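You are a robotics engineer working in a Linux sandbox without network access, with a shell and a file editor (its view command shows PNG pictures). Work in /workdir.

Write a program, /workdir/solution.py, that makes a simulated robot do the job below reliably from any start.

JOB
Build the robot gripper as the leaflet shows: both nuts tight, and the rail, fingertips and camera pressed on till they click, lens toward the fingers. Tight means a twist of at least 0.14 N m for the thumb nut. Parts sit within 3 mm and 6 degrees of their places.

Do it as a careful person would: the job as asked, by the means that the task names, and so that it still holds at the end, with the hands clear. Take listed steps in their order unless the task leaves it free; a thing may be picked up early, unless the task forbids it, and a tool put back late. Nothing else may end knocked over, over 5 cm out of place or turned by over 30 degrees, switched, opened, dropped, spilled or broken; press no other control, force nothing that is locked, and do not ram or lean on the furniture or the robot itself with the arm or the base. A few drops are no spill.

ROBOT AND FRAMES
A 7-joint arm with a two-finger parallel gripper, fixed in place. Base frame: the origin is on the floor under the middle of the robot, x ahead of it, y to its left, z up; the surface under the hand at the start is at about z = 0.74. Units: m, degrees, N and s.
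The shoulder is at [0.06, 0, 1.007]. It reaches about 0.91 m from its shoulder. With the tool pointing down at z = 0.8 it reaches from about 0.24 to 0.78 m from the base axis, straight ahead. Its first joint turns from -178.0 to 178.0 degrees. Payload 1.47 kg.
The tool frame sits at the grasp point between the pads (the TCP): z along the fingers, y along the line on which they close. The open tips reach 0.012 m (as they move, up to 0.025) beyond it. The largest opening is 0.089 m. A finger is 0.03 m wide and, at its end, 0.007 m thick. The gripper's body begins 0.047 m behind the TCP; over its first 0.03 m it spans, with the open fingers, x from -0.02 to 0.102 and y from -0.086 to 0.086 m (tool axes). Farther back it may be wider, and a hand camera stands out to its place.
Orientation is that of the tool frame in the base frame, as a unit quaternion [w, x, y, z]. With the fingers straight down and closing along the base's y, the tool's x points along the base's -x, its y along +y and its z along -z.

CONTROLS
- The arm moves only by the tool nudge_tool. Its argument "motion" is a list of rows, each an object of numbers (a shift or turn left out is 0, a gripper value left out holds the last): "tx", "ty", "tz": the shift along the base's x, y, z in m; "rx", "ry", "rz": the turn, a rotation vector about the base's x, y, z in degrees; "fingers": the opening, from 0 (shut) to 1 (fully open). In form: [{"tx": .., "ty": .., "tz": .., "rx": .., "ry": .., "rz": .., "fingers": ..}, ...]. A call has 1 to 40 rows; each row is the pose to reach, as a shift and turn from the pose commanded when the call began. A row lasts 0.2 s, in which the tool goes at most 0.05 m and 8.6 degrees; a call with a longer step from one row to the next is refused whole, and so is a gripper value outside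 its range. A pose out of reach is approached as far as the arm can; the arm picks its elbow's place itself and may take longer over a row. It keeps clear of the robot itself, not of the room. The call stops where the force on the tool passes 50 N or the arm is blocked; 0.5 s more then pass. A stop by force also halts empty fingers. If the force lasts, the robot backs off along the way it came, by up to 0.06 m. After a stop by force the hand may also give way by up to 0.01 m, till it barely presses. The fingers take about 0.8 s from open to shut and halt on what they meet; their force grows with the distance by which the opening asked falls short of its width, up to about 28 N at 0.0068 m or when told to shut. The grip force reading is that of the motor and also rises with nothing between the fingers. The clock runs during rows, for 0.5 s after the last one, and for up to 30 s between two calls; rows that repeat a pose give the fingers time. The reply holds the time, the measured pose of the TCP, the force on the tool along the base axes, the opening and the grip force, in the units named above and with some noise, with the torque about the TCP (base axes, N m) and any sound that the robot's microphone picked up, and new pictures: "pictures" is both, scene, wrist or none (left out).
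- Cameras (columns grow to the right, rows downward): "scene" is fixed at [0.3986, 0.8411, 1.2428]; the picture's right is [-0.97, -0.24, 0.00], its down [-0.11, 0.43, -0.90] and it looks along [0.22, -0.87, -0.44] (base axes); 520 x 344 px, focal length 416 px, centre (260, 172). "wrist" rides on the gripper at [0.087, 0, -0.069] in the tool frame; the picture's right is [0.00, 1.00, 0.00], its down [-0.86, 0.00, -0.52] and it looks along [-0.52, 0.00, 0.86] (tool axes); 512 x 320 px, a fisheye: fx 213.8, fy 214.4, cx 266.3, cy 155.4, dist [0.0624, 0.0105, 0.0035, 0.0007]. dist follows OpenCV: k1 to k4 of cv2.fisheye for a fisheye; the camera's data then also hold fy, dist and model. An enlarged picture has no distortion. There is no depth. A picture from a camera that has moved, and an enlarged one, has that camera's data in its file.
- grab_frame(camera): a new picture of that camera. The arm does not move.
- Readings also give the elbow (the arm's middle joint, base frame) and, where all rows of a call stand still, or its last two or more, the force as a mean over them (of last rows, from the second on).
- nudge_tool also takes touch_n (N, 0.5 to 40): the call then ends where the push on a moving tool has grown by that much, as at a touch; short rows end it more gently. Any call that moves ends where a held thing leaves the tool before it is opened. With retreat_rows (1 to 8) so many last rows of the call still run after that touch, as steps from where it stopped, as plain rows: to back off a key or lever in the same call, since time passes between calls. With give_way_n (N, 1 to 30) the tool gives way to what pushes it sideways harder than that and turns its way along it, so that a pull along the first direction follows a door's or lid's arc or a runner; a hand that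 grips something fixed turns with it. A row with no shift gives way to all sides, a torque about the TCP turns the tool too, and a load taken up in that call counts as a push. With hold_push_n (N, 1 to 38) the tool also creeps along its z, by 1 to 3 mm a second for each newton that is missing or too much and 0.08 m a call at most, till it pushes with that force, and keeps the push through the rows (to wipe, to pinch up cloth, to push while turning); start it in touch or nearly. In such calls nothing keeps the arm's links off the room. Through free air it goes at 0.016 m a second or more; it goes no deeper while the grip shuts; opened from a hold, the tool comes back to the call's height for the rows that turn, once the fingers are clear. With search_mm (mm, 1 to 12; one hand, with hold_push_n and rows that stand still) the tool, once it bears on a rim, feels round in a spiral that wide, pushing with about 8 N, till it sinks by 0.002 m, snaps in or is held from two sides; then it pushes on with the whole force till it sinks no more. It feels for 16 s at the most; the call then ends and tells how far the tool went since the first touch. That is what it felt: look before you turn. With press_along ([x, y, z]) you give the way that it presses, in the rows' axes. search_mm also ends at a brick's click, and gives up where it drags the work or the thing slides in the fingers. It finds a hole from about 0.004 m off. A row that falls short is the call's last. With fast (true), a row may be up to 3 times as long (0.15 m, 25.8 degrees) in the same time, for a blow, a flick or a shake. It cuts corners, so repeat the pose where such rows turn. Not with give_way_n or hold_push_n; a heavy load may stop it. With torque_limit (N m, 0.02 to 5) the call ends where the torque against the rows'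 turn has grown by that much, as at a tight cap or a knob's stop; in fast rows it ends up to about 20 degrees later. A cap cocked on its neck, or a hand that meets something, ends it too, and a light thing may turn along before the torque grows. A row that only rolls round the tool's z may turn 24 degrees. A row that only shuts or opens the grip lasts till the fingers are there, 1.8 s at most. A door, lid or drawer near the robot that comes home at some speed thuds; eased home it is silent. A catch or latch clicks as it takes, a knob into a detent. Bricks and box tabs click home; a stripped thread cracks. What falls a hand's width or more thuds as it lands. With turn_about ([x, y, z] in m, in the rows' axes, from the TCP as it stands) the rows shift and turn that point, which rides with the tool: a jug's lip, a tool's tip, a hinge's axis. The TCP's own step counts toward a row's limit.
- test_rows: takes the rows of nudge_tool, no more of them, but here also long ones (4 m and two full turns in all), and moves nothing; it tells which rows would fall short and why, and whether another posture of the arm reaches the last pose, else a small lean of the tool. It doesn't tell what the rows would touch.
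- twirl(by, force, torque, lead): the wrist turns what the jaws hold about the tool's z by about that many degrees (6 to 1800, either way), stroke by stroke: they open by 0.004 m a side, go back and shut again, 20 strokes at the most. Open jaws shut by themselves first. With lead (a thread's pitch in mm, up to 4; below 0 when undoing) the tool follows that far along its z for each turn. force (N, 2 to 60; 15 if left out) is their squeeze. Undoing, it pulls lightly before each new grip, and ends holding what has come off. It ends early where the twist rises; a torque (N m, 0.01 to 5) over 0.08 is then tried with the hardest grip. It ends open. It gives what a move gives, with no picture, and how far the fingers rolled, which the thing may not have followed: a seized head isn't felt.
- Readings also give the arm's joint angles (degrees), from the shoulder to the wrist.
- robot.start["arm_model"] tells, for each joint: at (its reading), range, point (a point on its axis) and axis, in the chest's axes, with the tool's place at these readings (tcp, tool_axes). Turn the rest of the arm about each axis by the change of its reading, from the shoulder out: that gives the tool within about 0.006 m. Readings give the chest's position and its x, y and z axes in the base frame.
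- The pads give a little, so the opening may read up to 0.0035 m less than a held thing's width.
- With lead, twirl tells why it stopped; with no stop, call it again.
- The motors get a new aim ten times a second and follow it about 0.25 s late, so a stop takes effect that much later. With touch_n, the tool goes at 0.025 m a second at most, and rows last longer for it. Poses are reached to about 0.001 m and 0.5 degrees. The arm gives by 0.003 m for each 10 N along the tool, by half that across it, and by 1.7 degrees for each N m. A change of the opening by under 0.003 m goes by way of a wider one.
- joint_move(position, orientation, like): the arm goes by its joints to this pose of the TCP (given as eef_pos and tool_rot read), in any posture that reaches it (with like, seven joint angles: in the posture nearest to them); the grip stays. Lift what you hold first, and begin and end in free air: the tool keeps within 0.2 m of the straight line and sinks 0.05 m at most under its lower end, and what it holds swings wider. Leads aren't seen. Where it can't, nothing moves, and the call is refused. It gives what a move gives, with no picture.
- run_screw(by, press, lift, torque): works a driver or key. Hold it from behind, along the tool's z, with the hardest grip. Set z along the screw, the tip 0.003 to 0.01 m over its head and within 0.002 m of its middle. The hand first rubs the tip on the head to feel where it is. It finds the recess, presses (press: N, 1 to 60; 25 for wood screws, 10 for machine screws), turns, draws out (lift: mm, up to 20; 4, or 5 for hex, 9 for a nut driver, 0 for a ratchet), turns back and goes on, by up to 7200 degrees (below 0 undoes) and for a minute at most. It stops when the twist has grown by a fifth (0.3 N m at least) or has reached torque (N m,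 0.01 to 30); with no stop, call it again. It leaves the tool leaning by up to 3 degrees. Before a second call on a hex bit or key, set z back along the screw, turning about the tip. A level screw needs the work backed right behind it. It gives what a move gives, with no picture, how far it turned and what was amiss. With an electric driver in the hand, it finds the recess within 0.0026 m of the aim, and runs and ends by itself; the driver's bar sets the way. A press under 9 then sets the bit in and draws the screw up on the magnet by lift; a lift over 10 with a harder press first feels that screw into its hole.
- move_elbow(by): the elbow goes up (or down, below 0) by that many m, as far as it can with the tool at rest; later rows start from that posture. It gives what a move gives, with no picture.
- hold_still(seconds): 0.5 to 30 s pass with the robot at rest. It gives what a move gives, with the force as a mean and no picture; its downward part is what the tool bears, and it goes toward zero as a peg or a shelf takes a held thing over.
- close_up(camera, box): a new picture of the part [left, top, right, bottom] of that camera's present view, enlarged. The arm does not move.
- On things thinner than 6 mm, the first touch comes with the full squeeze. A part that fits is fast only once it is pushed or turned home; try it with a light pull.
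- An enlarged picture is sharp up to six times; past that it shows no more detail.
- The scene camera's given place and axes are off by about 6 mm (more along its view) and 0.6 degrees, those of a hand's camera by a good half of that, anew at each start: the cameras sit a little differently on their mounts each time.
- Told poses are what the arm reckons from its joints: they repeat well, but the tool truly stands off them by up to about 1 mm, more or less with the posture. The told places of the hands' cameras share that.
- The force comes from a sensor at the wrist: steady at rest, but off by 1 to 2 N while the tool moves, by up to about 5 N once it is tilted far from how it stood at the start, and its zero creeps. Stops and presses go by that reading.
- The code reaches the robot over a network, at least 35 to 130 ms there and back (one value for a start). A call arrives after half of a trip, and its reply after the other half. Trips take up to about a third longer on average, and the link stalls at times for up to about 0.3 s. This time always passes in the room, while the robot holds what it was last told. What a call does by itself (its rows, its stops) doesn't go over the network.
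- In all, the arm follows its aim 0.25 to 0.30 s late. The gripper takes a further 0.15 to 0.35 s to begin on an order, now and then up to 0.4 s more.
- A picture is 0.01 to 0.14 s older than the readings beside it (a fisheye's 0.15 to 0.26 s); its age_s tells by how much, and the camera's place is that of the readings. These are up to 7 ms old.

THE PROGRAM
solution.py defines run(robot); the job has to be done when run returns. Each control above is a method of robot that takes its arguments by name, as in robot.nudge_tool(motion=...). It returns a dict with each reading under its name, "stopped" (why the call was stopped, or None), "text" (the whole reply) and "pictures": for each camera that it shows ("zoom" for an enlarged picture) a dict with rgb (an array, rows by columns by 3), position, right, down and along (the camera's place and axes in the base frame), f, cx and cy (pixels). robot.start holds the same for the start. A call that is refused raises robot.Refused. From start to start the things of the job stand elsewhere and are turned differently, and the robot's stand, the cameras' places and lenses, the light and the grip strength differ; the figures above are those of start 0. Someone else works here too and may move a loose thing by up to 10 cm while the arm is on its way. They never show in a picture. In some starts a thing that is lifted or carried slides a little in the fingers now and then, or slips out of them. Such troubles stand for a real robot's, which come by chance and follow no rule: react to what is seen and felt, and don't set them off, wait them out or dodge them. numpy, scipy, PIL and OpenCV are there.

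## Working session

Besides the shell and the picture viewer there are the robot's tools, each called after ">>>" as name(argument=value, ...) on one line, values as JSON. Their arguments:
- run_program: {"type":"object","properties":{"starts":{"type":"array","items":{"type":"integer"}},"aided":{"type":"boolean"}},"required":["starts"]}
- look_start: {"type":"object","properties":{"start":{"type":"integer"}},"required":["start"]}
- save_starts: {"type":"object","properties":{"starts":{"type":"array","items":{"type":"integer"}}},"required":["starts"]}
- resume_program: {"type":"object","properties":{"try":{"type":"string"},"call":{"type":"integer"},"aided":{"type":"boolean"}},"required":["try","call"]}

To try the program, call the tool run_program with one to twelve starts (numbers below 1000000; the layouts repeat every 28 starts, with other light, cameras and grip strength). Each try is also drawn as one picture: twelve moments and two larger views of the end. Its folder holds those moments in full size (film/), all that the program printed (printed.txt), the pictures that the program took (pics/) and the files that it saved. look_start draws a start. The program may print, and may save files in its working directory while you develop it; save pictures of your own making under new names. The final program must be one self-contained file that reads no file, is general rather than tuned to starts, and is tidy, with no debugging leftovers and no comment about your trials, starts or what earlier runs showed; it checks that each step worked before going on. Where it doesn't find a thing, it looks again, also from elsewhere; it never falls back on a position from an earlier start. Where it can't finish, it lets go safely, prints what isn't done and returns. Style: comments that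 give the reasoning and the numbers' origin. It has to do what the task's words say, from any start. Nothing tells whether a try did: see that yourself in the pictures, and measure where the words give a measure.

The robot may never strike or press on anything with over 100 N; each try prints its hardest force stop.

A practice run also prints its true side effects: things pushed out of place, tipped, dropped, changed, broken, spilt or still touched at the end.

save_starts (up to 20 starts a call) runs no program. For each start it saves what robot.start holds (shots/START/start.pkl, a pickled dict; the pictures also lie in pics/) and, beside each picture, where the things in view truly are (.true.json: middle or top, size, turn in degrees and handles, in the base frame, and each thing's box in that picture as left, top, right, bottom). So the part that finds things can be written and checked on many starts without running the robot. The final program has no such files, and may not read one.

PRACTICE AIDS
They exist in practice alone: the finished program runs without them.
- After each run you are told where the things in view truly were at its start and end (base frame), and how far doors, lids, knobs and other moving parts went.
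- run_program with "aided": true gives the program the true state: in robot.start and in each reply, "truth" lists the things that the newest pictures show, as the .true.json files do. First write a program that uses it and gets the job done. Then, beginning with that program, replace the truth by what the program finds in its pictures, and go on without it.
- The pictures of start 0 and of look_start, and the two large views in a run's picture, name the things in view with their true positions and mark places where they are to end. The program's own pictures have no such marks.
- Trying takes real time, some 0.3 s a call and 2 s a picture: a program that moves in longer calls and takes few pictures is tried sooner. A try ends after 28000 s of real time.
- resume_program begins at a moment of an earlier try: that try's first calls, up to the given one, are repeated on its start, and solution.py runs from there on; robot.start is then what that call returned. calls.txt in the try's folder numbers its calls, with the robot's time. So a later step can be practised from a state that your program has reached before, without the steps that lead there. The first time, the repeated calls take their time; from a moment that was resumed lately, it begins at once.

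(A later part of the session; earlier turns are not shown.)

```bash
cd /workdir; cat src/f_table.py src/g_find.py src/h_room.py
```

```text
# ---------------------------------------------------------------------------
# The table's outline
# ---------------------------------------------------------------------------

TABLE_Z = 0.74


def hue(log):
    """Two numbers for the colour of log RGB values, free of brightness: red and blue against green."""
    return log[..., ::2] - log[..., 1:2]


def commonest(hues):
    """The densest spot among the hues, found by shifting a shrinking window."""
    middle = np.median(hues, 0)
    for width in (0.2, 0.1, 0.06, 0.04, 0.04):
        weight = np.exp(-((hues - middle) ** 2).sum(1) / (2 * width ** 2)) + 1e-12
        middle = weight @ hues / weight.sum()
    return middle


def table_outline(pictures):
    """The table's corners, from where both start pictures show its colour on the table's plane."""
    cell = 0.01
    x, y = np.meshgrid(np.arange(-0.1, 1.3, cell), np.arange(-1.2, 1.2, cell), indexing='ij')
    plane = np.stack([x, y, np.full_like(x, TABLE_Z)], -1)
    ahead = (x > 0.3) & (np.hypot(x, y) < 0.7)
    table = np.zeros(x.shape, np.uint8)
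    for picture in pictures.values():
        local = (plane - picture['position']) @ np.c_[picture['right'], picture['down'], picture['along']]
        if 'dist' in picture:
            pixels = fisheye_pixels(picture, local)
        else:
            pixels = local[..., :2] / np.maximum(local[..., 2:], 0.01) * picture['f'] + (picture['cx'], picture['cy'])
        rgb = lookup(cv2.GaussianBlur(picture['rgb'].astype(np.float32), (0, 0), 1), pixels)
        shown = ((pixels > 0) & (pixels < picture['rgb'].shape[1::-1])).all(-1) & (rgb.mean(-1) > 35)
        hues = hue(np.log(rgb + 12))
        # The table is green, so it is among the greener half of what lies ahead.
        near = hues[shown & ahead]
        own = commonest(near[near.sum(1) <= np.median(near.sum(1))])
        table |= cv2.morphologyEx((shown & (np.linalg.norm(hues - own, axis=-1) < 0.07)).astype(np.uint8),
                                  cv2.MORPH_OPEN, np.ones((5, 5)))
    count, labels = cv2.connectedComponents(table)
    largest = 1 + np.bincount(labels.ravel(), minlength=count)[1:].argmax()
    return cv2.boxPoints(cv2.minAreaRect(plane[labels == largest][:, :2].astype(np.float32))).astype(float)


class Table:
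    """The work surface. Walls may stand at any of its edges but the robot's."""

    def __init__(self, pictures):
        corners = table_outline(pictures)
        mids = (corners + np.roll(corners, -1, 0)) / 2
        self.normals = unit(mids - corners.mean(0))
        self.offsets = (self.normals * mids).sum(1)
        self.walled = self.normals @ SHOULDER[:2] < self.offsets

    def inside(self, points, walls_only=False):
        """How far within the table's edges the points lie."""
        depth = self.offsets - np.asarray(points)[..., :2] @ self.normals.T
        return (depth[..., self.walled] if walls_only else depth).min(-1)

    def widen(self, points):
        """Take in points where closer pictures showed the table: glare may have hidden some of it."""
        self.offsets = np.maximum(self.offsets, np.percentile(points @ self.normals.T, 99.8, axis=0))


# ---------------------------------------------------------------------------
# Finding things: colour gives the spot, the silhouette the turn, the edges the pose
# ---------------------------------------------------------------------------

# Each colour against the table's beside it, in log units: red, blue, and the range of brightness.
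TINTS = {'red': (1.05, 0.03, -1.5, 0.3), 'orange': (0.69, -0.68, -1.3, 0.4), 'blue': (-0.25, 0.52, -1.8, 0.3),
         'yellow': (0.30, -1.27, -1.1, 0.4), 'brass': (0.33, -0.74, -1.2, 0.5), 'green': (-0.43, -0.38, -1.4, 0.3),
         'wood': (0.35, -0.31, -0.9, 0.5), 'black': (0.12, 0.10, -3.0, -0.5), 'slate': (0.10, 0.12, -0.8, 0.35),
         'grey': (0.10, 0.12, -0.9, 0.45), 'steel': (0.11, 0.09, -0.8, 0.8), 'white': (0.13, 0.06, -1.0, 1.0),
         'paper': (0.17, 0.01, -0.7, 1.0)}


def green_of(views):
    """The table's hue under this light: the commonest among the greener half of the pictures."""
    hues = np.vstack([hue(view.smooth(2.0)[::8, ::8]).reshape(-1, 2) for view in views])
    return commonest(hues[hues.sum(1) <= np.median(hues.sum(1))])


class Scan:
    """A view at half size, with each pixel's colour taken against that of the table around it."""

    def __init__(self, view, green, gap):
        self.view, self.hand = view, (hand_shadow(gap), view.tool)
        log = cv2.resize(view.smooth(1.0), None, fx=0.5, fy=0.5, interpolation=cv2.INTER_AREA)
        image = np.dstack([hue(log), log.mean(-1)])
        self.size = np.array(image.shape[1::-1])
        self.ground = view.onto(np.indices(self.size).T * 2 + 0.5, TABLE_Z)
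        back = inverse(view.tool)
        self.open = ~self.hand[0].hides(apply(back, self.ground.reshape(-1, 3)), apply(back, view.eye))
        self.open = self.open.reshape(image.shape[:2])
        bare = np.linalg.norm(image[..., :2] - green, axis=-1) < 0.08
        for _ in range(2):
            weight = cv2.erode((bare & self.open).astype(np.float32), np.ones((5, 5))) + 1e-6
            sums = np.dstack([image * weight[..., None], weight])
            sums = cv2.blur(cv2.blur(sums, (61, 61)), (61, 61)) + 0.01 * sums.mean((0, 1))
            self.tint = image - sums[..., :3] / sums[..., 3:]
            bare = (np.linalg.norm(self.tint[..., :2], axis=-1) < 0.06) & (np.abs(self.tint[..., 2]) < 0.7)
        self.bare = bare & self.open

    def coloured(self, colour):
        """Where the colour shows. Shade takes up to 40 % off a hue's strength."""
        *own, dark, bright = TINTS[colour]
        own, hues = np.array(own), self.tint[..., :2]
        strength = np.clip(hues @ own / (own @ own), 0.6 if own @ own > 0.1 else 1, 1.1)
        near = np.linalg.norm(hues - strength[..., None] * own, axis=-1) < 0.075 + 0.08 * np.linalg.norm(own)
        return near & (self.tint[..., 2] > dark) & (self.tint[..., 2] < bright) & self.open & ~self.bare

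    def silhouette(self, solid, T, corner=(0, 0), size=None):
        mask = np.zeros((self.size if size is None else size)[::-1], np.uint8)
        for prism in solid.prisms:
            if prism.colour:
                pixels = (self.view.project(apply(T, prism.corners())) - 0.5) / 2 - corner
                cv2.fillConvexPoly(mask, cv2.convexHull((pixels * 8).astype(np.int32)), 1, shift=3)
        return mask

    def fill(self, kind, T):
        """Pixels within the silhouette that have the kind's colour, that show bare table, and all."""
        inside = (cv2.erode(self.silhouette(kind, T), np.ones((3, 3))) > 0) & self.open
        return np.array([(self.coloured(kind.colour) & inside).sum(), (self.bare & inside).sum(), inside.sum()])

    def guesses(self, kind, rests, known, floor):
        """Rough poses for the kind at each patch of its colour that no known thing explains.

        floor tells the height at which a thing would lie at a given point, or None off the table.
        """
        mask = self.coloured(kind.colour)
        for other, T in known:
            if np.linalg.norm(np.subtract(TINTS[other.colour][:2], TINTS[kind.colour][:2])) < 0.6 or other is LEAFLET:
                mask &= cv2.dilate(self.silhouette(other, T), np.ones((3, 3))) == 0
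        mask = cv2.morphologyEx(mask.astype(np.uint8), cv2.MORPH_OPEN, np.ones((3, 3)))
        field = mask.astype(np.float32) - self.bare
        _, _, boxes, middles = cv2.connectedComponentsWithStats(mask)
        for (left, top, width, height, area), middle in zip(boxes[1:], middles[1:]):
            level = floor(self.view.onto(middle * 2 + 0.5, TABLE_Z + 0.01))
            if level is not None:
                patch = (np.array([left, top]), np.array([width, height]), area, middle)
                found = [g for rest in rests for g in self.turned(kind, shifted(rest, level * UP), patch, field)]
                found.sort(key=lambda g: -g[0])
                yield [T for score, T in found[:6 + 2 * len(rests)] if score > max(0.4, found[0][0] - 0.2)]

    def turned(self, kind, rest, patch, field):
        """For each turn of a resting kind, the place where its silhouette covers the patch best."""
        corner, extent, area, middle = patch
        height = apply(rest, kind.centre)[2]
        seed = self.view.onto(middle * 2 + 0.5, height)
        half = int(0.65 * self.view.f * kind.radius / ((seed - self.view.eye) @ self.view.camera[:3, 2])) + 4
        if half > 200:
            return
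        middle, size = middle.round().astype(int), np.array([2 * half + 1] * 2)
        slack = np.maximum(extent // 2, half // 2)
        around = cv2.warpAffine(field, np.c_[np.eye(2), half + slack - middle], size + 2 * slack, flags=cv2.INTER_NEAREST)
        upright = sum(np.allclose(rest[2, :3], (rest @ twin)[2, :3], atol=0.01) for twin in kind.twins)
        for yaw in np.arange(0, 360 / upright, 7.5 if kind.radius > 0.06 else 15):
            T = pose(turn('z', yaw)) @ rest
            T = shifted(T, seed - apply(T, kind.centre))
            inside = self.silhouette(kind, T, middle - half, size)
            if not 0.3 * inside.sum() < area < 8 * inside.sum():
                continue
            ring = cv2.dilate(inside, np.ones((7, 7))) - inside
            match = cv2.matchTemplate(around, inside - np.float32(0.4) * ring, cv2.TM_CCORR)
            _, best, _, where = cv2.minMaxLoc(match)
            there = self.view.onto((middle + where - slack) * 2 + 0.5, height)
            yield best / (inside.sum() + 0.4 * ring.sum()), shifted(T, there - seed)


def settled(views, kind, T, others, shift=8, reaches=(6, 4, 3, 2, 1.2, 1)):
    """Fit a thing that lies on a level surface; its height is known to about the arm's own error."""
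    result = fit(views, [(kind, T)], pose(at=apply(T, kind.centre)), (shift, shift, 0.5, 0.05, 0.05, 1.5 * shift),
                 reaches, others)
    return result.motion @ T, result


def merit(scans, kind, T, known):
    """How well the scans bear out a thing in this pose, from 0 to 1, by its edges and its colour."""
    own, bare, whole = sum(scan.fill(kind, T) for scan in scans)
    fits = [settled([scan.view], kind, T, [scan.hand, *known], 2, (2, 1.2, 1))[1] for scan in scans]
    borne = sum(result.count for result in fits)
    if whole < 20 or borne < 12:
        return 0.0
    share = borne / sum(result.count / max(result.share, 1e-6) for result in fits)
    return math.sqrt(share * max(0, own - 2 * bare) / whole)


def sightings(scans, kind, rests, known, floor):
    """The places where the scans show a thing of this kind, as (merit, pose), the best first."""
    found = []
    for scan in scans:
        for guesses in scan.guesses(kind, rests, known, floor):
            fits = [settled([scan.view], kind, T, [scan.hand]) for T in guesses]
            for T, result in sorted(fits, key=lambda f: -f[1].share * f[1].count ** 0.25)[:4]:
                if result.share > 0.3 and not any(alike(kind, T, other) for _, other in found):
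                    showing = [s for s in scans if s.view.within(s.view.project(apply(T, kind.points))).mean() > 0.2]
                    T, _ = settled([s.view for s in showing], kind, T, known, 3, (3, 2, 2))
                    found.append((merit(showing or [scan], kind, T, known), T))
    found.sort(key=lambda f: -f[0])
    return [f for k, f in enumerate(found) if all(apart(kind, f[1], T) > 0.6 * kind.radius for _, T in found[:k])]


def alike(kind, A, B):
    return apart(kind, A, B) < 0.003 and min(angle_between(A @ twin, B) for twin in kind.twins) < 8


def apart(kind, A, B):
    return np.linalg.norm(apply(A, kind.centre) - apply(B, kind.centre))


def table_points(scans):
    """Points of the table that the scans show bare."""
    patches = [cv2.erode(scan.bare.astype(np.uint8), np.ones((7, 7)))[::3, ::3] > 0 for scan in scans]
    return np.vstack([scan.ground[::3, ::3][patch] for scan, patch in zip(scans, patches)])[:, :2]


def leaflet_places(scans):
    """The leaflet's pose, from the longest straight border of paper and table that is no table edge.

    Where not all of its lower edge was seen, there is a pose for each end that it may have.
    """
    border = []
    for scan in scans:
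        paper = cv2.morphologyEx(scan.coloured('paper').astype(np.uint8), cv2.MORPH_OPEN, np.ones((2, 2)))
        table = cv2.morphologyEx(scan.bare.astype(np.uint8), cv2.MORPH_OPEN, np.ones((5, 5)))
        border.append(scan.ground[(paper > 0) & (cv2.dilate(table, np.ones((5, 5))) > 0)][:, :2])
    border = np.unique((np.vstack(border) / 0.003).round(), axis=0) * 0.003
    hull = ConvexHull(table_points(scans)).equations
    inner = border[(border @ hull[:, :2].T + hull[:, 2]).max(1) < -0.02]
    if len(inner) < 60:
        return []
    ways = np.array([turn('z', a)[:2, 0] for a in np.arange(-100, 100, 0.5)])
    bins = np.arange(0.5, 1.2, 0.003)
    votes = np.array([np.convolve(np.histogram(inner @ way, bins)[0], (1, 1, 1), 'same') for way in ways])
    k, n = np.unravel_index(votes.argmax(), votes.shape)
    back, along = ways[k], ways[k][::-1] * (1, -1)
    edge = border[np.abs(border @ back - bins[n] - 0.0015) < 0.005]
    marks = np.sort(edge @ along)
    held = np.searchsorted(marks, marks + 0.425) - np.arange(len(marks))
    first, last = marks[held.argmax()], marks[held.argmax() + held.max() - 1]
    if last - first < 0.15:
        return []
    return [pose(turn('z', heading(along)), (*(back * np.median(edge @ back) + along * middle), TABLE_Z))
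            for middle in (first + 0.21, last - 0.21)]


# ---------------------------------------------------------------------------
# Keeping clear of things
# ---------------------------------------------------------------------------

def box_points(boxes, spacing):
    """Points on the faces of boxes (mm), at most so far apart."""
    points = []
    for box in boxes:
        axes = [np.linspace(a, b, 1 + math.ceil((b - a) / spacing)) for a, b in box]
        grid = np.stack(np.meshgrid(*axes, indexing='ij'), -1).reshape(-1, 3)
        points.append(grid[(grid[..., None] == np.array(box)).any((1, 2))])
    return np.vstack(points) * MM


def swept_boxes(shut, wide):
    """The hand's boxes, grown to all that they pass through between two openings."""
    return [[[(min(a[0], b[0]), max(a[1], b[1])) for a, b in zip(*pair)] for pair in zip(*group)]
            for group in zip(hand_boxes(shut), hand_boxes(wide))]


@functools.cache
def hand_points(shut, wide):
    fingers, rest = swept_boxes(shut, wide)
    return box_points(fingers, 4), box_points(rest, 15)


def forearm_points(tools):
    """Points along the wrist and the forearm, which are about 0.055 m thick around them.

    The wrist's bend may also hang straight below the hand's axis.
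    """
    axis, wrist = tools[:, :3, 2], wrist_of(tools)
    back = tools[:, :3, 3] - HAND_LENGTH * axis
    hanging = back - WRIST_OFFSET * unit(UP - axis[:, 2:] * axis) * (axis[:, 2:] > -0.9)
    home = unit(SHOULDER - wrist)
    # The elbow stands above the line to the shoulder, by the triangle of forearm and upper arm.
    span = np.minimum(np.linalg.norm(SHOULDER - wrist, axis=1, keepdims=True), ARM_SPAN)
    cosine = np.clip((FOREARM ** 2 + span ** 2 - (ARM_SPAN - FOREARM) ** 2) / (2 * FOREARM * span), -1, 1)
    way = home * cosine + unit(UP - home[:, 2:] * home) * np.sqrt(1 - cosine ** 2)
    return np.stack([back, hanging, wrist, wrist + 0.07 * way, wrist + 0.14 * way, wrist + 0.21 * way], 1)


class Relief:
    """The height of whatever stands at each point of the table, on a grid of 1 mm.

    What is above the relief can also leave straight upward, so one test serves a pose and the way to it.
    """
    CORNER, SHAPE = np.array([-0.2, -1.1]), (1400, 2200)

    def __init__(self, things, table):
        top = np.full(self.SHAPE, TABLE_Z, np.float32)
        for solid, T in things:
            for prism in solid.prisms:
                if prism.colour:
                    self.paint(top, prism, T)
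        self.maps = {1: (cv2.dilate(top, np.ones((3, 3))), 1)}
        coarse = cv2.dilate(top, np.ones((5, 5)))[2::4, 2::4].copy()
        cells = self.CORNER + (np.moveaxis(np.indices(coarse.shape), 0, -1) + 0.5) * 4 * MM
        coarse[table.inside(cells, walls_only=True) < 0] = 2.0
        for margin in (8, 20, 56):
            brush = cv2.getStructuringElement(cv2.MORPH_ELLIPSE, (margin // 2 + 1,) * 2)
            self.maps[margin] = (cv2.dilate(coarse, brush), 4)

    def paint(self, top, prism, T):
        corners = apply(T, prism.corners())
        low = np.clip(((corners.min(0)[:2] - self.CORNER) / MM).astype(int), 0, self.SHAPE)
        high = np.clip(((corners.max(0)[:2] - self.CORNER) / MM).astype(int) + 1, 0, self.SHAPE)
        x, y = (self.CORNER[k] + (np.arange(low[k], high[k]) + 0.5) * MM for k in (0, 1))
        ceiling, floor = np.full((len(x), len(y)), np.inf), np.full((len(x), len(y)), -np.inf)
        faces = np.vstack([np.c_[prism.normals, 0 * prism.offsets], UP, -UP]) @ prism.frame @ T[:3, :3].T
        for (a, b, c), d in zip(faces, (faces @ corners.T).max(1)):
            height = (d - a * x[:, None] - b * y) / (c if abs(c) > 1e-5 else 1e-5)
            if c > -1e-5:
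                ceiling = np.minimum(ceiling, height)
            else:
                floor = np.maximum(floor, height)
        window = top[low[0]:high[0], low[1]:high[1]]
        window[...] = np.where(ceiling > floor, np.maximum(window, ceiling), window)

    def above(self, points, margin):
        """The least height of each row of points over what stands within margin (mm) of them."""
        grid, step = self.maps[margin]
        index = np.clip(((points[..., :2] - self.CORNER) / (step * MM)).astype(int), 0, np.array(grid.shape) - 1)
        return (points[..., 2] - grid[index[..., 0], index[..., 1]]).min(-1)

    def over(self, tools, points, margin):
        """The same for points that ride on the tool."""
        return self.above(points @ tools[:, :3, :3].transpose(0, 2, 1) + tools[:, None, :3, 3], margin)

    def spare(self, tools, shut, wide):
        """How much lower the hand could be: the fingers to the millimetre, the rest with 5 mm in hand."""
        fingers, rest = hand_points(shut, wide)
        return np.minimum.reduce([self.over(tools, fingers, 1), self.over(tools, rest, 8) - 0.005,
                                  self.above(forearm_points(tools), 56) - 0.06])

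    def route(self, start, goal, gap, load):
        """A way from polar numbers to a pose, as low as is safe, since a part that slips should not fall far.

        load holds points of what is carried, in the tool frame. Returns None if there is no such way.
        """
        end = polar(goal)
        count = 3 + int(np.abs((end - start) / (1.5, 0.015, 0.03, 4, 4, 6)).max())
        share = np.linspace(0, 1, count)[:, None]
        fingers, rest = hand_points(*[round(gap, 2)] * 2)
        points, ways = np.vstack([fingers[::3], rest, load]), []
        for dip in (0, 0.06, 0.13, 0.22):
            numbers = start + (end - start) * share
            numbers[:, 1] -= np.sin(math.pi * share[:, 0]) ** 0.7 * np.clip(numbers[:, 1] - 0.32, 0, dip)
            tools = np.array([from_polar(row) for row in numbers])
            need = 0.015 - np.minimum(self.over(tools, points, 20), self.above(forearm_points(tools), 56) - 0.055)
            steps = [np.linalg.norm(B[:3, 3] - A[:3, 3]) + 0.002 * angle_between(A, B) for A, B in zip(tools, tools[1:])]
            marks = np.r_[0, np.cumsum(steps)]
            # Ramps of one in one, and a level stretch of 20 mm beyond each high place.
            ramps = np.maximum(0, np.abs(marks - marks[:, None]) - 0.02)
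            tools[:, 2, 3] = (np.maximum(0, need) + tools[:, 2, 3] - ramps).max(1)
            short = max(0, 0.002 - spare_reach(tools).min())
            ways.append((tools[:, 2, 3].mean() + 0.2 * dip + 20 * short, short, tools))
        _, short, tools = min(ways, key=lambda way: way[0])
        return [*tools, goal] if short < 0.008 else None
```

```bash
cd /workdir; cat src/i_grasp.py src/j_scene.py dev/collect.py dev/lib.py dev/t_fit.py dev/truth.py
```

```text
# ---------------------------------------------------------------------------
# Grasps: which hold serves both where a part lies and where it is to go
# ---------------------------------------------------------------------------

# The fingers stand this much wider than a part while they go round it.
PLAY = 0.009
# Leaning further than this, the wrist would come down to the things on the table.
MOST_LEAN = 56


class Grasps:
    """All the ways to hold a kind: the tool's pose in the part's frame, the width held, and a cost."""

    def __init__(self, kind):
        rows = [row for grip in kind.grips for row in self.of_grip(kind, grip)]
        self.tools, self.widths, self.costs = (np.concatenate(column) for column in zip(*rows))

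    @staticmethod
    def of_grip(kind, grip):
        width, face = round(grip.size[1], 4), grip.size[0] * grip.size[2]
        share = (np.arange(14) + 0.5) / 14 - 0.5
        patch = np.array([(u * grip.size[0], 0, v * grip.size[2]) for u in share for v in share])
        depth, side = np.array(list(itertools.product([*range(5, 12), *range(12, 38, 2)], (0, 6, -6, 12, -12)))).T * MM
        # The pads' own faces are left out: they are meant to touch.
        fingers, rest = swept_boxes(width + 1.5 * MM, min(width + PLAY, FULL_GAP))
        hand = Boxes([np.add(box, ((-1.2, 1.2), (0, 0), (0, 1.2))) for box in fingers + rest])
        for angle, flip in itertools.product(range(0, 360, 5), (0, 180)):
            rot = turn('y', angle) @ turn('z', flip)
            x, _, z = (patch @ rot).T
            tip = depth - np.abs(rot[:, 2]) @ (grip.size * (0.5, 0, 0.5))
            # A pad is 29 mm wide and 42 mm long, and its corners are round.
            ahead = tip[:, None] - 0.8 * MM - z
            aside = 14.5 * MM - np.abs(x - side[:, None])
            held = (ahead > 0) & (ahead < 42 * MM) & (aside > 0) & (ahead + aside > 2.5 * MM)
            area = held.mean(1) * face
            keep = np.flatnonzero(area > min(18e-6, 0.4 * face))
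            tools = np.tile(grip.frame @ pose(rot), (len(keep), 1, 1))
            tools[:, :3, 3] += np.c_[side, 0 * side, tip - tip_reach(width)][keep] @ tools[0, :3, :3].T if len(keep) else 0
            free = ~hand.holds((kind.points[::3] - tools[:, None, :3, 3]) @ (grip.frame[:3, :3] @ rot))
            middle = apply(grip.frame, held @ patch / np.maximum(1, held.sum(1))[:, None])
            lever = np.linalg.norm(middle - kind.weight_at, axis=1)
            cost = grip.cost + 2.5 * (1 - np.minimum(1, area / min(face, 300e-6))) ** 2 + 8 * lever + 40 * np.abs(side)
            yield tools[free], np.full(free.sum(), width), (cost + 5 * depth)[keep][free]


grasps_of = functools.cache(Grasps)


def lean_of(tools):
    return np.degrees(np.arccos(np.clip(-tools[..., 2, 2], -1, 1)))


def strain(tools):
    """What these poses cost the arm; infinite where it can't take them."""
    _, radius, _, _, _, roll = np.moveaxis(polar(tools), -1, 0)
    lean, reach = lean_of(tools), spare_reach(tools)
    tucked = np.linalg.norm((wrist_of(tools) - SHOULDER)[..., :2], axis=-1)
    cost = (lean / 25) ** 2 + 0.02 * lean + (roll / 130) ** 4 + (roll / 250) ** 2
    cost += 40 * np.maximum(0, 0.03 - reach) + 15 * np.maximum(0, 0.22 - tucked)
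    # The last joint turns 175 degrees either way; a sideways lean uses some of that.
    return np.where((reach > 0.006) & (tucked > 0.13) & (radius > 0.2) & (np.abs(roll) < 168 - 0.5 * lean), cost, np.inf)


def upright_ways(kind, places, lean):
    """For each place of a part and each grasp, whether the fingers close level and the hand leans no further."""
    ups = places[:, 2, :3] @ grasps_of(kind).tools[:, :3, :3]
    return ((np.abs(ups[..., 1]) < 0.05) & (ups[..., 2] <= 1e-3 - math.cos(math.radians(lean)))).T


def lying_ways(kind, rest):
    """The cost of each grasp of a part that lies on an empty table, wherever that is."""
    grasps = grasps_of(kind)
    costs = np.full(len(grasps.costs), np.inf)
    for place in rest @ np.array(kind.twins):
        for width in np.unique(grasps.widths):
            index = np.flatnonzero(upright_ways(kind, place[None], MOST_LEAN)[0] & (grasps.widths == width))
            tools = place @ grasps.tools[index]
            fingers, body = (box_points(boxes, 200) @ tools[:, 2, :3].T + tools[:, 2, 3]
                             for boxes in swept_boxes(width, min(width + PLAY, FULL_GAP)))
            free = (fingers.min(0) > 1.3 * MM) & (body.min(0) > 7 * MM)
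            costs[index[free]] = np.minimum(costs[index[free]], (lean_of(tools[free]) / 25) ** 2)
    return costs


lying_ways_of = functools.cache(lambda kind: [lying_ways(kind, rest) for rest in kind.rests])


class Stance:
    """What each grasp costs with the part in a given pose. Clearance is tested only when asked for."""

    def __init__(self, kind, T, relief, lean=MOST_LEAN, only=None, skews=(0,)):
        self.grasps, self.relief = grasps_of(kind), relief
        # A skewed grasp comes at the part turned about the vertical; the closing pads swing it round.
        middle = apply(T, kind.centre)
        self.places = np.array([twisted(T @ twin, np.radians([0, 0, 0, 0, 0, skew]), middle)
                                for skew in skews for twin in kind.twins])
        self.skews = np.repeat(np.abs(skews), len(kind.twins))
        self.play = PLAY + 2 * kind.radius * np.sin(np.radians(self.skews))
        ways = upright_ways(kind, self.places, lean)
        place, grasp = np.nonzero(ways if only is None else ways & only)
        self.costs = np.full(ways.shape, np.inf)
        tools = self.places[place] @ self.grasps.tools[grasp]
        # A first, cheap test: the fingertips' corners must be above the table.
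        tips = np.array([tip_reach(width) for width in np.unique(self.grasps.widths)])
        tips = tips[np.searchsorted(np.unique(self.grasps.widths), self.grasps.widths[grasp])]
        lowest = tools[:, 2, 3] + tips * tools[:, 2, 2] - 0.016 * np.abs(tools[:, 2, 0]) - self.floor(T, kind)
        keep = (lowest > 1.2 * MM) & (self.grasps.widths[grasp] + self.play[place] < FULL_GAP + 0.004)
        if keep.any():
            self.costs[place[keep], grasp[keep]] = strain(tools[keep]) + 0.1 * self.skews[place[keep]]
        self.tested = np.zeros(len(self.grasps.costs), bool)
        self.level = min(self.floor(T, kind) - TABLE_Z, 0.002)

    @staticmethod
    def floor(T, kind):
        return apply(T, kind.corners)[:, 2].min()

    def tool(self, grasp):
        return self.places[self.costs[:, grasp].argmin()] @ self.grasps.tools[grasp]

    def opening(self, grasp):
        return min(FULL_GAP, self.grasps.widths[grasp] + self.play[self.costs[:, grasp].argmin()])

    def test(self, index):
        """Test the hand's clearance in these grasps, at the part and 40 mm back along the fingers."""
        index = index[~self.tested[index]]
        self.tested[index] = True
        place, grasp = np.nonzero(np.isfinite(self.costs[:, index]))
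        grasp = index[grasp]
        openings = np.c_[self.grasps.widths[grasp], np.minimum(FULL_GAP, self.grasps.widths[grasp] + self.play[place])]
        for pair in np.unique(openings, axis=0):
            rows = (openings == pair).all(1)
            tools = self.places[place[rows]] @ self.grasps.tools[grasp[rows]]
            # The relief's table is the nominal one; the part's own underside tells the true height.
            tools[:, 2, 3] -= self.level * (self.level < 0.002)
            spare = np.minimum(self.relief.spare(tools, *pair), self.relief.spare(tools @ at(z=-40), *pair))
            self.costs[place[rows], grasp[rows]] += np.where(spare > 0.9 * MM, 0, np.inf)


def best_grasps(stances, extra=0.0, count=1):
    """The cheapest grasps that serve in all the stances, with their costs."""
    base = stances[0].grasps.costs + extra
    for batch in itertools.count(1):
        total = base + sum(stance.costs.min(0) for stance in stances)
        order = np.argsort(total)[:np.isfinite(total).sum()]
        tested = np.logical_and.reduce([stance.tested[order] for stance in stances])
        if tested[:count].all():
            return order[:count], total[order[:count]]
        for stance in stances:
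            stance.test(order[~tested][:min(20 * batch, 150)])


# ---------------------------------------------------------------------------
# What is where on the table
# ---------------------------------------------------------------------------

# Large things come first, so that small ones of a like colour aren't sought within them.
KIT = {FOOT: 1, RACK: 1, RAIL: 1, HOUSING: 1, FINGER: 2, LINK: 2, CRANK: 1, POST: 1, SERVO: 1, SLIDER: 2,
       CAMERA: 1, FINGERTIP: 2, NUT: 2}
# True parts score about 0.7 to 0.95, and things that only resemble them under 0.55.
SURE = 0.6


class Trouble(Exception):
    """Something did not go as planned; the text says what."""


class Thing:
    def __init__(self, kind, T):
        self.kind, self.pose, self.built = kind, T, False

    @property
    def middle(self):
        return apply(self.pose, self.kind.centre)


class Scene:
    """The things on the table, and the looking that keeps their places true."""

    def __init__(self, arm, pictures):
        self.arm, self.table = arm, Table(pictures)
        self.things, self.green, self.calibrated = [], None, False
        self.cells = np.array(list(itertools.product(np.arange(0, 1.05, 0.02), np.arange(-1, 1, 0.02), [TABLE_Z])))

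    def of(self, kind):
        return [thing for thing in self.things if thing.kind is kind]

    def shapes(self, *without):
        return [(thing.kind, thing.pose) for thing in self.things if thing not in without]

    def relief(self, *without):
        return Relief(self.shapes(*without), self.table)

    def missing(self):
        return [kind for kind, count in KIT.items() if len(self.of(kind)) < count]

    def travel(self, goal, gap=None, held=None):
        """Go to a pose in free air, round and over the things. The gap is set on the way."""
        arm = self.arm
        load = apply(inverse(arm.tool) @ held.pose, held.kind.points[::4]) if held else np.zeros((0, 3))
        path = self.relief(held).route(arm.numbers(), goal, max(arm.gap, gap or 0), load)
        if path is None:
            raise Trouble('there is no free way for the hand')
        if not arm.follow(path, gap, 0.8 if held else 1.0):
            raise Trouble(f'the arm was stopped on its way: {arm.reply["stopped"]}')

    def scan(self, view):
        return Scan(view, self.green, self.arm.gap)

    def floor(self, point):
        """The height at which a loose part would lie here: on the table, the foot or the rack."""
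        for thing in self.of(FOOT) + self.of(RACK):
            plate = thing.kind.prisms[0]
            if plate.contains(apply(inverse(thing.pose), [[*point[:2], thing.pose[2, 3] + MM]]))[0]:
                return thing.pose[2, 3] + plate.high
        return TABLE_Z if self.table.inside(point) > -0.02 else None

    def detect(self, scans, any_way):
        """Add those of the missing things that the scans show: laid out as usual, or lying in any way."""
        for kind in self.missing():
            found = []
            if kind is POST:
                # The rack hides the post's lower end, so the post is sought in its slot first.
                for rack in self.of(RACK):
                    for yaw in (0, 180):
                        T, _ = settled([s.view for s in scans], POST, rack.pose @ POST_IN_RACK @ at(yaw=yaw),
                                       self.shapes(), 1, (3, 2, 1.5))
                        found.append((merit(scans, POST, T, self.shapes()), T))
                found = sorted(found, key=lambda f: -f[0])[:1]
            if not (found and found[0][0] > SURE):
                rests = kind.rests if any_way and kind not in (FOOT, RACK) else [kind.usual]
                found = sightings(scans, kind, rests, self.shapes(), self.floor)
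            for score, T in found[:KIT[kind] - len(self.of(kind))]:
                if score > SURE:
                    self.things.append(Thing(kind, T))

    def overview(self, interest):
        """Take a picture from high up, from where it shows most of the cells of interest; they count less after it."""
        arm, here = self.arm, self.arm.numbers()
        middle = np.array([arm.lens['cx'], 105])
        best = []
        # Leaning by 18 degrees, the upper part of the camera's picture looks straight down from 0.3 m.
        for bearing, (radius, lean) in itertools.product(range(-84, 85, 6), ((0.3, 18), (0.42, 18), (0.55, 18), (0.67, 20), (0.7, 28))):
            tool = from_polar((bearing, radius, 0.978, lean, 0, 0))
            if self.table.inside(apply(tool, [[0, 0, 0], [0.108, 0, -0.06]]), walls_only=True).min() > 0.11:
                pixels = fisheye_pixels(arm.lens, apply(inverse(tool @ arm.mount), self.cells))
                shown = np.clip((92 - np.abs(pixels - middle + (0, 8)).max(1)) / 20, 0, 1)
                way = abs(bearing - here[0]) / 60 + abs(radius - here[1])
                best.append((interest @ shown / (1 + 0.35 * way), tool, shown))
        _, tool, shown = max(best, key=lambda b: b[0])
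        interest *= 1 - 0.9 * shown
        self.travel(tool, FULL_GAP)
        if not self.calibrated:
            x = arm.lens['cx']
            mount, share = mount_from_fingers([arm.zoom([x + a, 165, x + a + 120, 285]) for a in (-140, 20)], arm.gap)
            if share > 0.8:
                arm.mount, self.calibrated = mount, True
        return arm.zoom([*(middle - 105), *(middle + 105)])

    def open_cells(self):
        """The cells where a part could lie within the arm's reach."""
        radius = np.linalg.norm((self.cells - SHOULDER)[:, :2], axis=1)
        free = (self.table.inside(self.cells) > 0.03) & (radius > 0.22) & (radius < 0.9)
        for leaflet in self.of(LEAFLET):
            x, y, _ = apply(inverse(leaflet.pose), self.cells).T
            free &= (np.abs(x) > 0.21) | (y < 0)
        return free

    def survey(self):
        """Find all the things, looking on from other places while any is missing."""
        # Parts are seldom laid out at the very edge, so that is looked at last.
        interest = np.clip(self.table.inside(self.cells) / 0.15, 0.2, 1) ** 2
        views = []
        for _ in range(24):
            wanted = interest * self.open_cells()
            views.append(self.overview(wanted))
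            interest = np.where(self.open_cells(), wanted, interest)
            if wanted.sum() < 0.3 * self.open_cells().sum() and self.calibrated:
                self.green = green_of(views)
                for view in views:
                    view.place(self.arm.mount)
                scans = [self.scan(view) for view in views]
                self.table.widen(table_points(scans))
                self.things = [Thing(LEAFLET, T) for T in leaflet_places(scans)]
                self.detect(scans, any_way=False)
                if len(views) > 14:
                    self.detect(scans, any_way=True)
                if not self.missing() and (self.of(LEAFLET) or len(views) > 14):
                    return

    def search(self, near):
        """Look for the missing things, first around a point and then ever further away."""
        distance = np.linalg.norm((self.cells - near)[:, :2], axis=1)
        interest = self.open_cells() * (np.exp(-(distance / 0.11) ** 2) + 0.03 / (1 + (distance / 0.2) ** 2))
        scans = []
        while self.missing() and len(scans) < 12:
            scans.append(self.scan(self.overview(interest)))
            self.review(scans[-1])
            self.detect(scans[-3:], any_way=True)

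    def review(self, scan, *without):
        """Strike out loose things that the scan should show in full but doesn't, and look for them in it."""
        for thing in [t for t in self.things if not t.built and t.kind not in (RACK, LEAFLET) and t not in without]:
            own, bare, whole = scan.fill(thing.kind, thing.pose)
            if whole > 60 and bare > 0.3 * whole:
                self.things.remove(thing)
        self.detect([scan], any_way=False)


import pickle
def run(robot):
    arm=Arm(robot); log=[]
    z=arm.zoom
    def zoom(box):
        pic=robot.close_up(camera='wrist',box=[int(round(v)) for v in box])['pictures']['zoom']
        log.append(dict(tag='fingers' if box[1]>100 else 'survey',pic=pic,gap=arm.gap,tcp=arm.tool[:3,3].copy()))
        view=View(pic,arm.tool[:3,3],arm.mount); arm.tool=view.tool; return view
    arm.zoom=zoom
    scene=Scene(arm,robot.start['pictures'])
    try: scene.survey()
    finally:
        pickle.dump(log,open('log.pkl','wb'))
        pickle.dump(dict(things=[(t.kind.name,t.pose) for t in scene.things],table=vars(scene.table),mount=arm.mount),open('scene.pkl','wb'))
    print(len(log),arm.reply['t'],[k.name for k in scene.missing()],len(scene.of(LEAFLET)),arm.reply['joint angles'])
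import glob,os,pickle,sys,time
os.environ['OMP_NUM_THREADS']='1'
def load(g,upto='z'):
    for f in sorted(glob.glob('/workdir/src/*.py')):
        if os.path.basename(f)[0]<=upto: exec(compile(open(f).read(),f,'exec'),g)
    g['np'].set_printoptions(precision=2,suppress=True,linewidth=200)
from lib import *; load(globals(),os.environ.get('UPTO','z'))
from truth import truth
NAMES={'mounting foot':FOOT,'palm housing':HOUSING,'servo motor':SERVO,'servo crank':CRANK,'finger slider':SLIDER,'drive link':LINK,'gripper finger':FINGER,'camera post':POST,'thumb nut':NUT,'slide rail':RAIL,'rubber fingertip':FINGERTIP,'wrist camera':CAMERA}
def true_pose(t):
    k=NAMES[t['name']]; R=turn('z',t['yaw'])@k.usual[:3,:3]; T=pose(R,np.array(t['centre'])-R@k.centre)
    T[2,3]+=t['foot_top_z'][0]-apply(T,k.corners)[:,2].min(); return k,T
def draw(im,v,group,others=(),col=(255,0,255),r=10):
    if group:
        for u in v.project(seen_edges(v,group,np.eye(4),others)[0]): cv2.circle(im,tuple((u*16).astype(int)),r,col,-1,cv2.LINE_AA,4)
def img(pic): return (255*(pic['rgb'][:,:,::-1]/255.)**.7).astype(np.uint8).copy()
def sheet(ims,n=4,f='/tmp/a.png',scale=1):
    ims=list(ims)
    while len(ims)%n: ims.append(np.zeros_like(ims[0]))
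    im=np.vstack([np.hstack(ims[j:j+n]) for j in range(0,len(ims),n)])
    cv2.imwrite(f,cv2.resize(im,None,fx=scale,fy=scale,interpolation=cv2.INTER_AREA))
def survey_log(s):
    L=pickle.load(open(glob.glob(f'/workdir/runs/0??_start{s}/log.pkl')[-1] if s not in(13,9,1,26) else f'/workdir/runs/009_start{s}/log.pkl','rb'))
    for l in L:
        if 'tcp' not in l:
            p=l['pic']; A=np.c_[p['right'],p['down'],p['along']]
            l['tcp']=p['position']-A@NOMINAL_MOUNT[:3,:3].T@NOMINAL_MOUNT[:3,3]-(0.0042*p['along'] if s==26 else 0)
    F=[l for l in L if l['tag']=='fingers']
    M,sh=mount_from_fingers([View(l['pic'],l['tcp'],NOMINAL_MOUNT) for l in F],F[0]['gap'])
    L=[l for l in L if l['tag']=='survey']
    return L,[View(l['pic'],l['tcp'],M) for l in L]
import json,glob,numpy as np
def truth(s):
    out=[]
    for f in ('scene','wrist'):
        d=json.load(open(f'/workdir/shots/{s}/pics/000_{f}.true.json'))
        d=d if isinstance(d,list) else d.get('things',d)
        for t in d:
            if not any(o['name']==t['name'] and np.allclose(o['centre'],t['centre'],atol=.003) for o in out): out.append(t)
    return out
```

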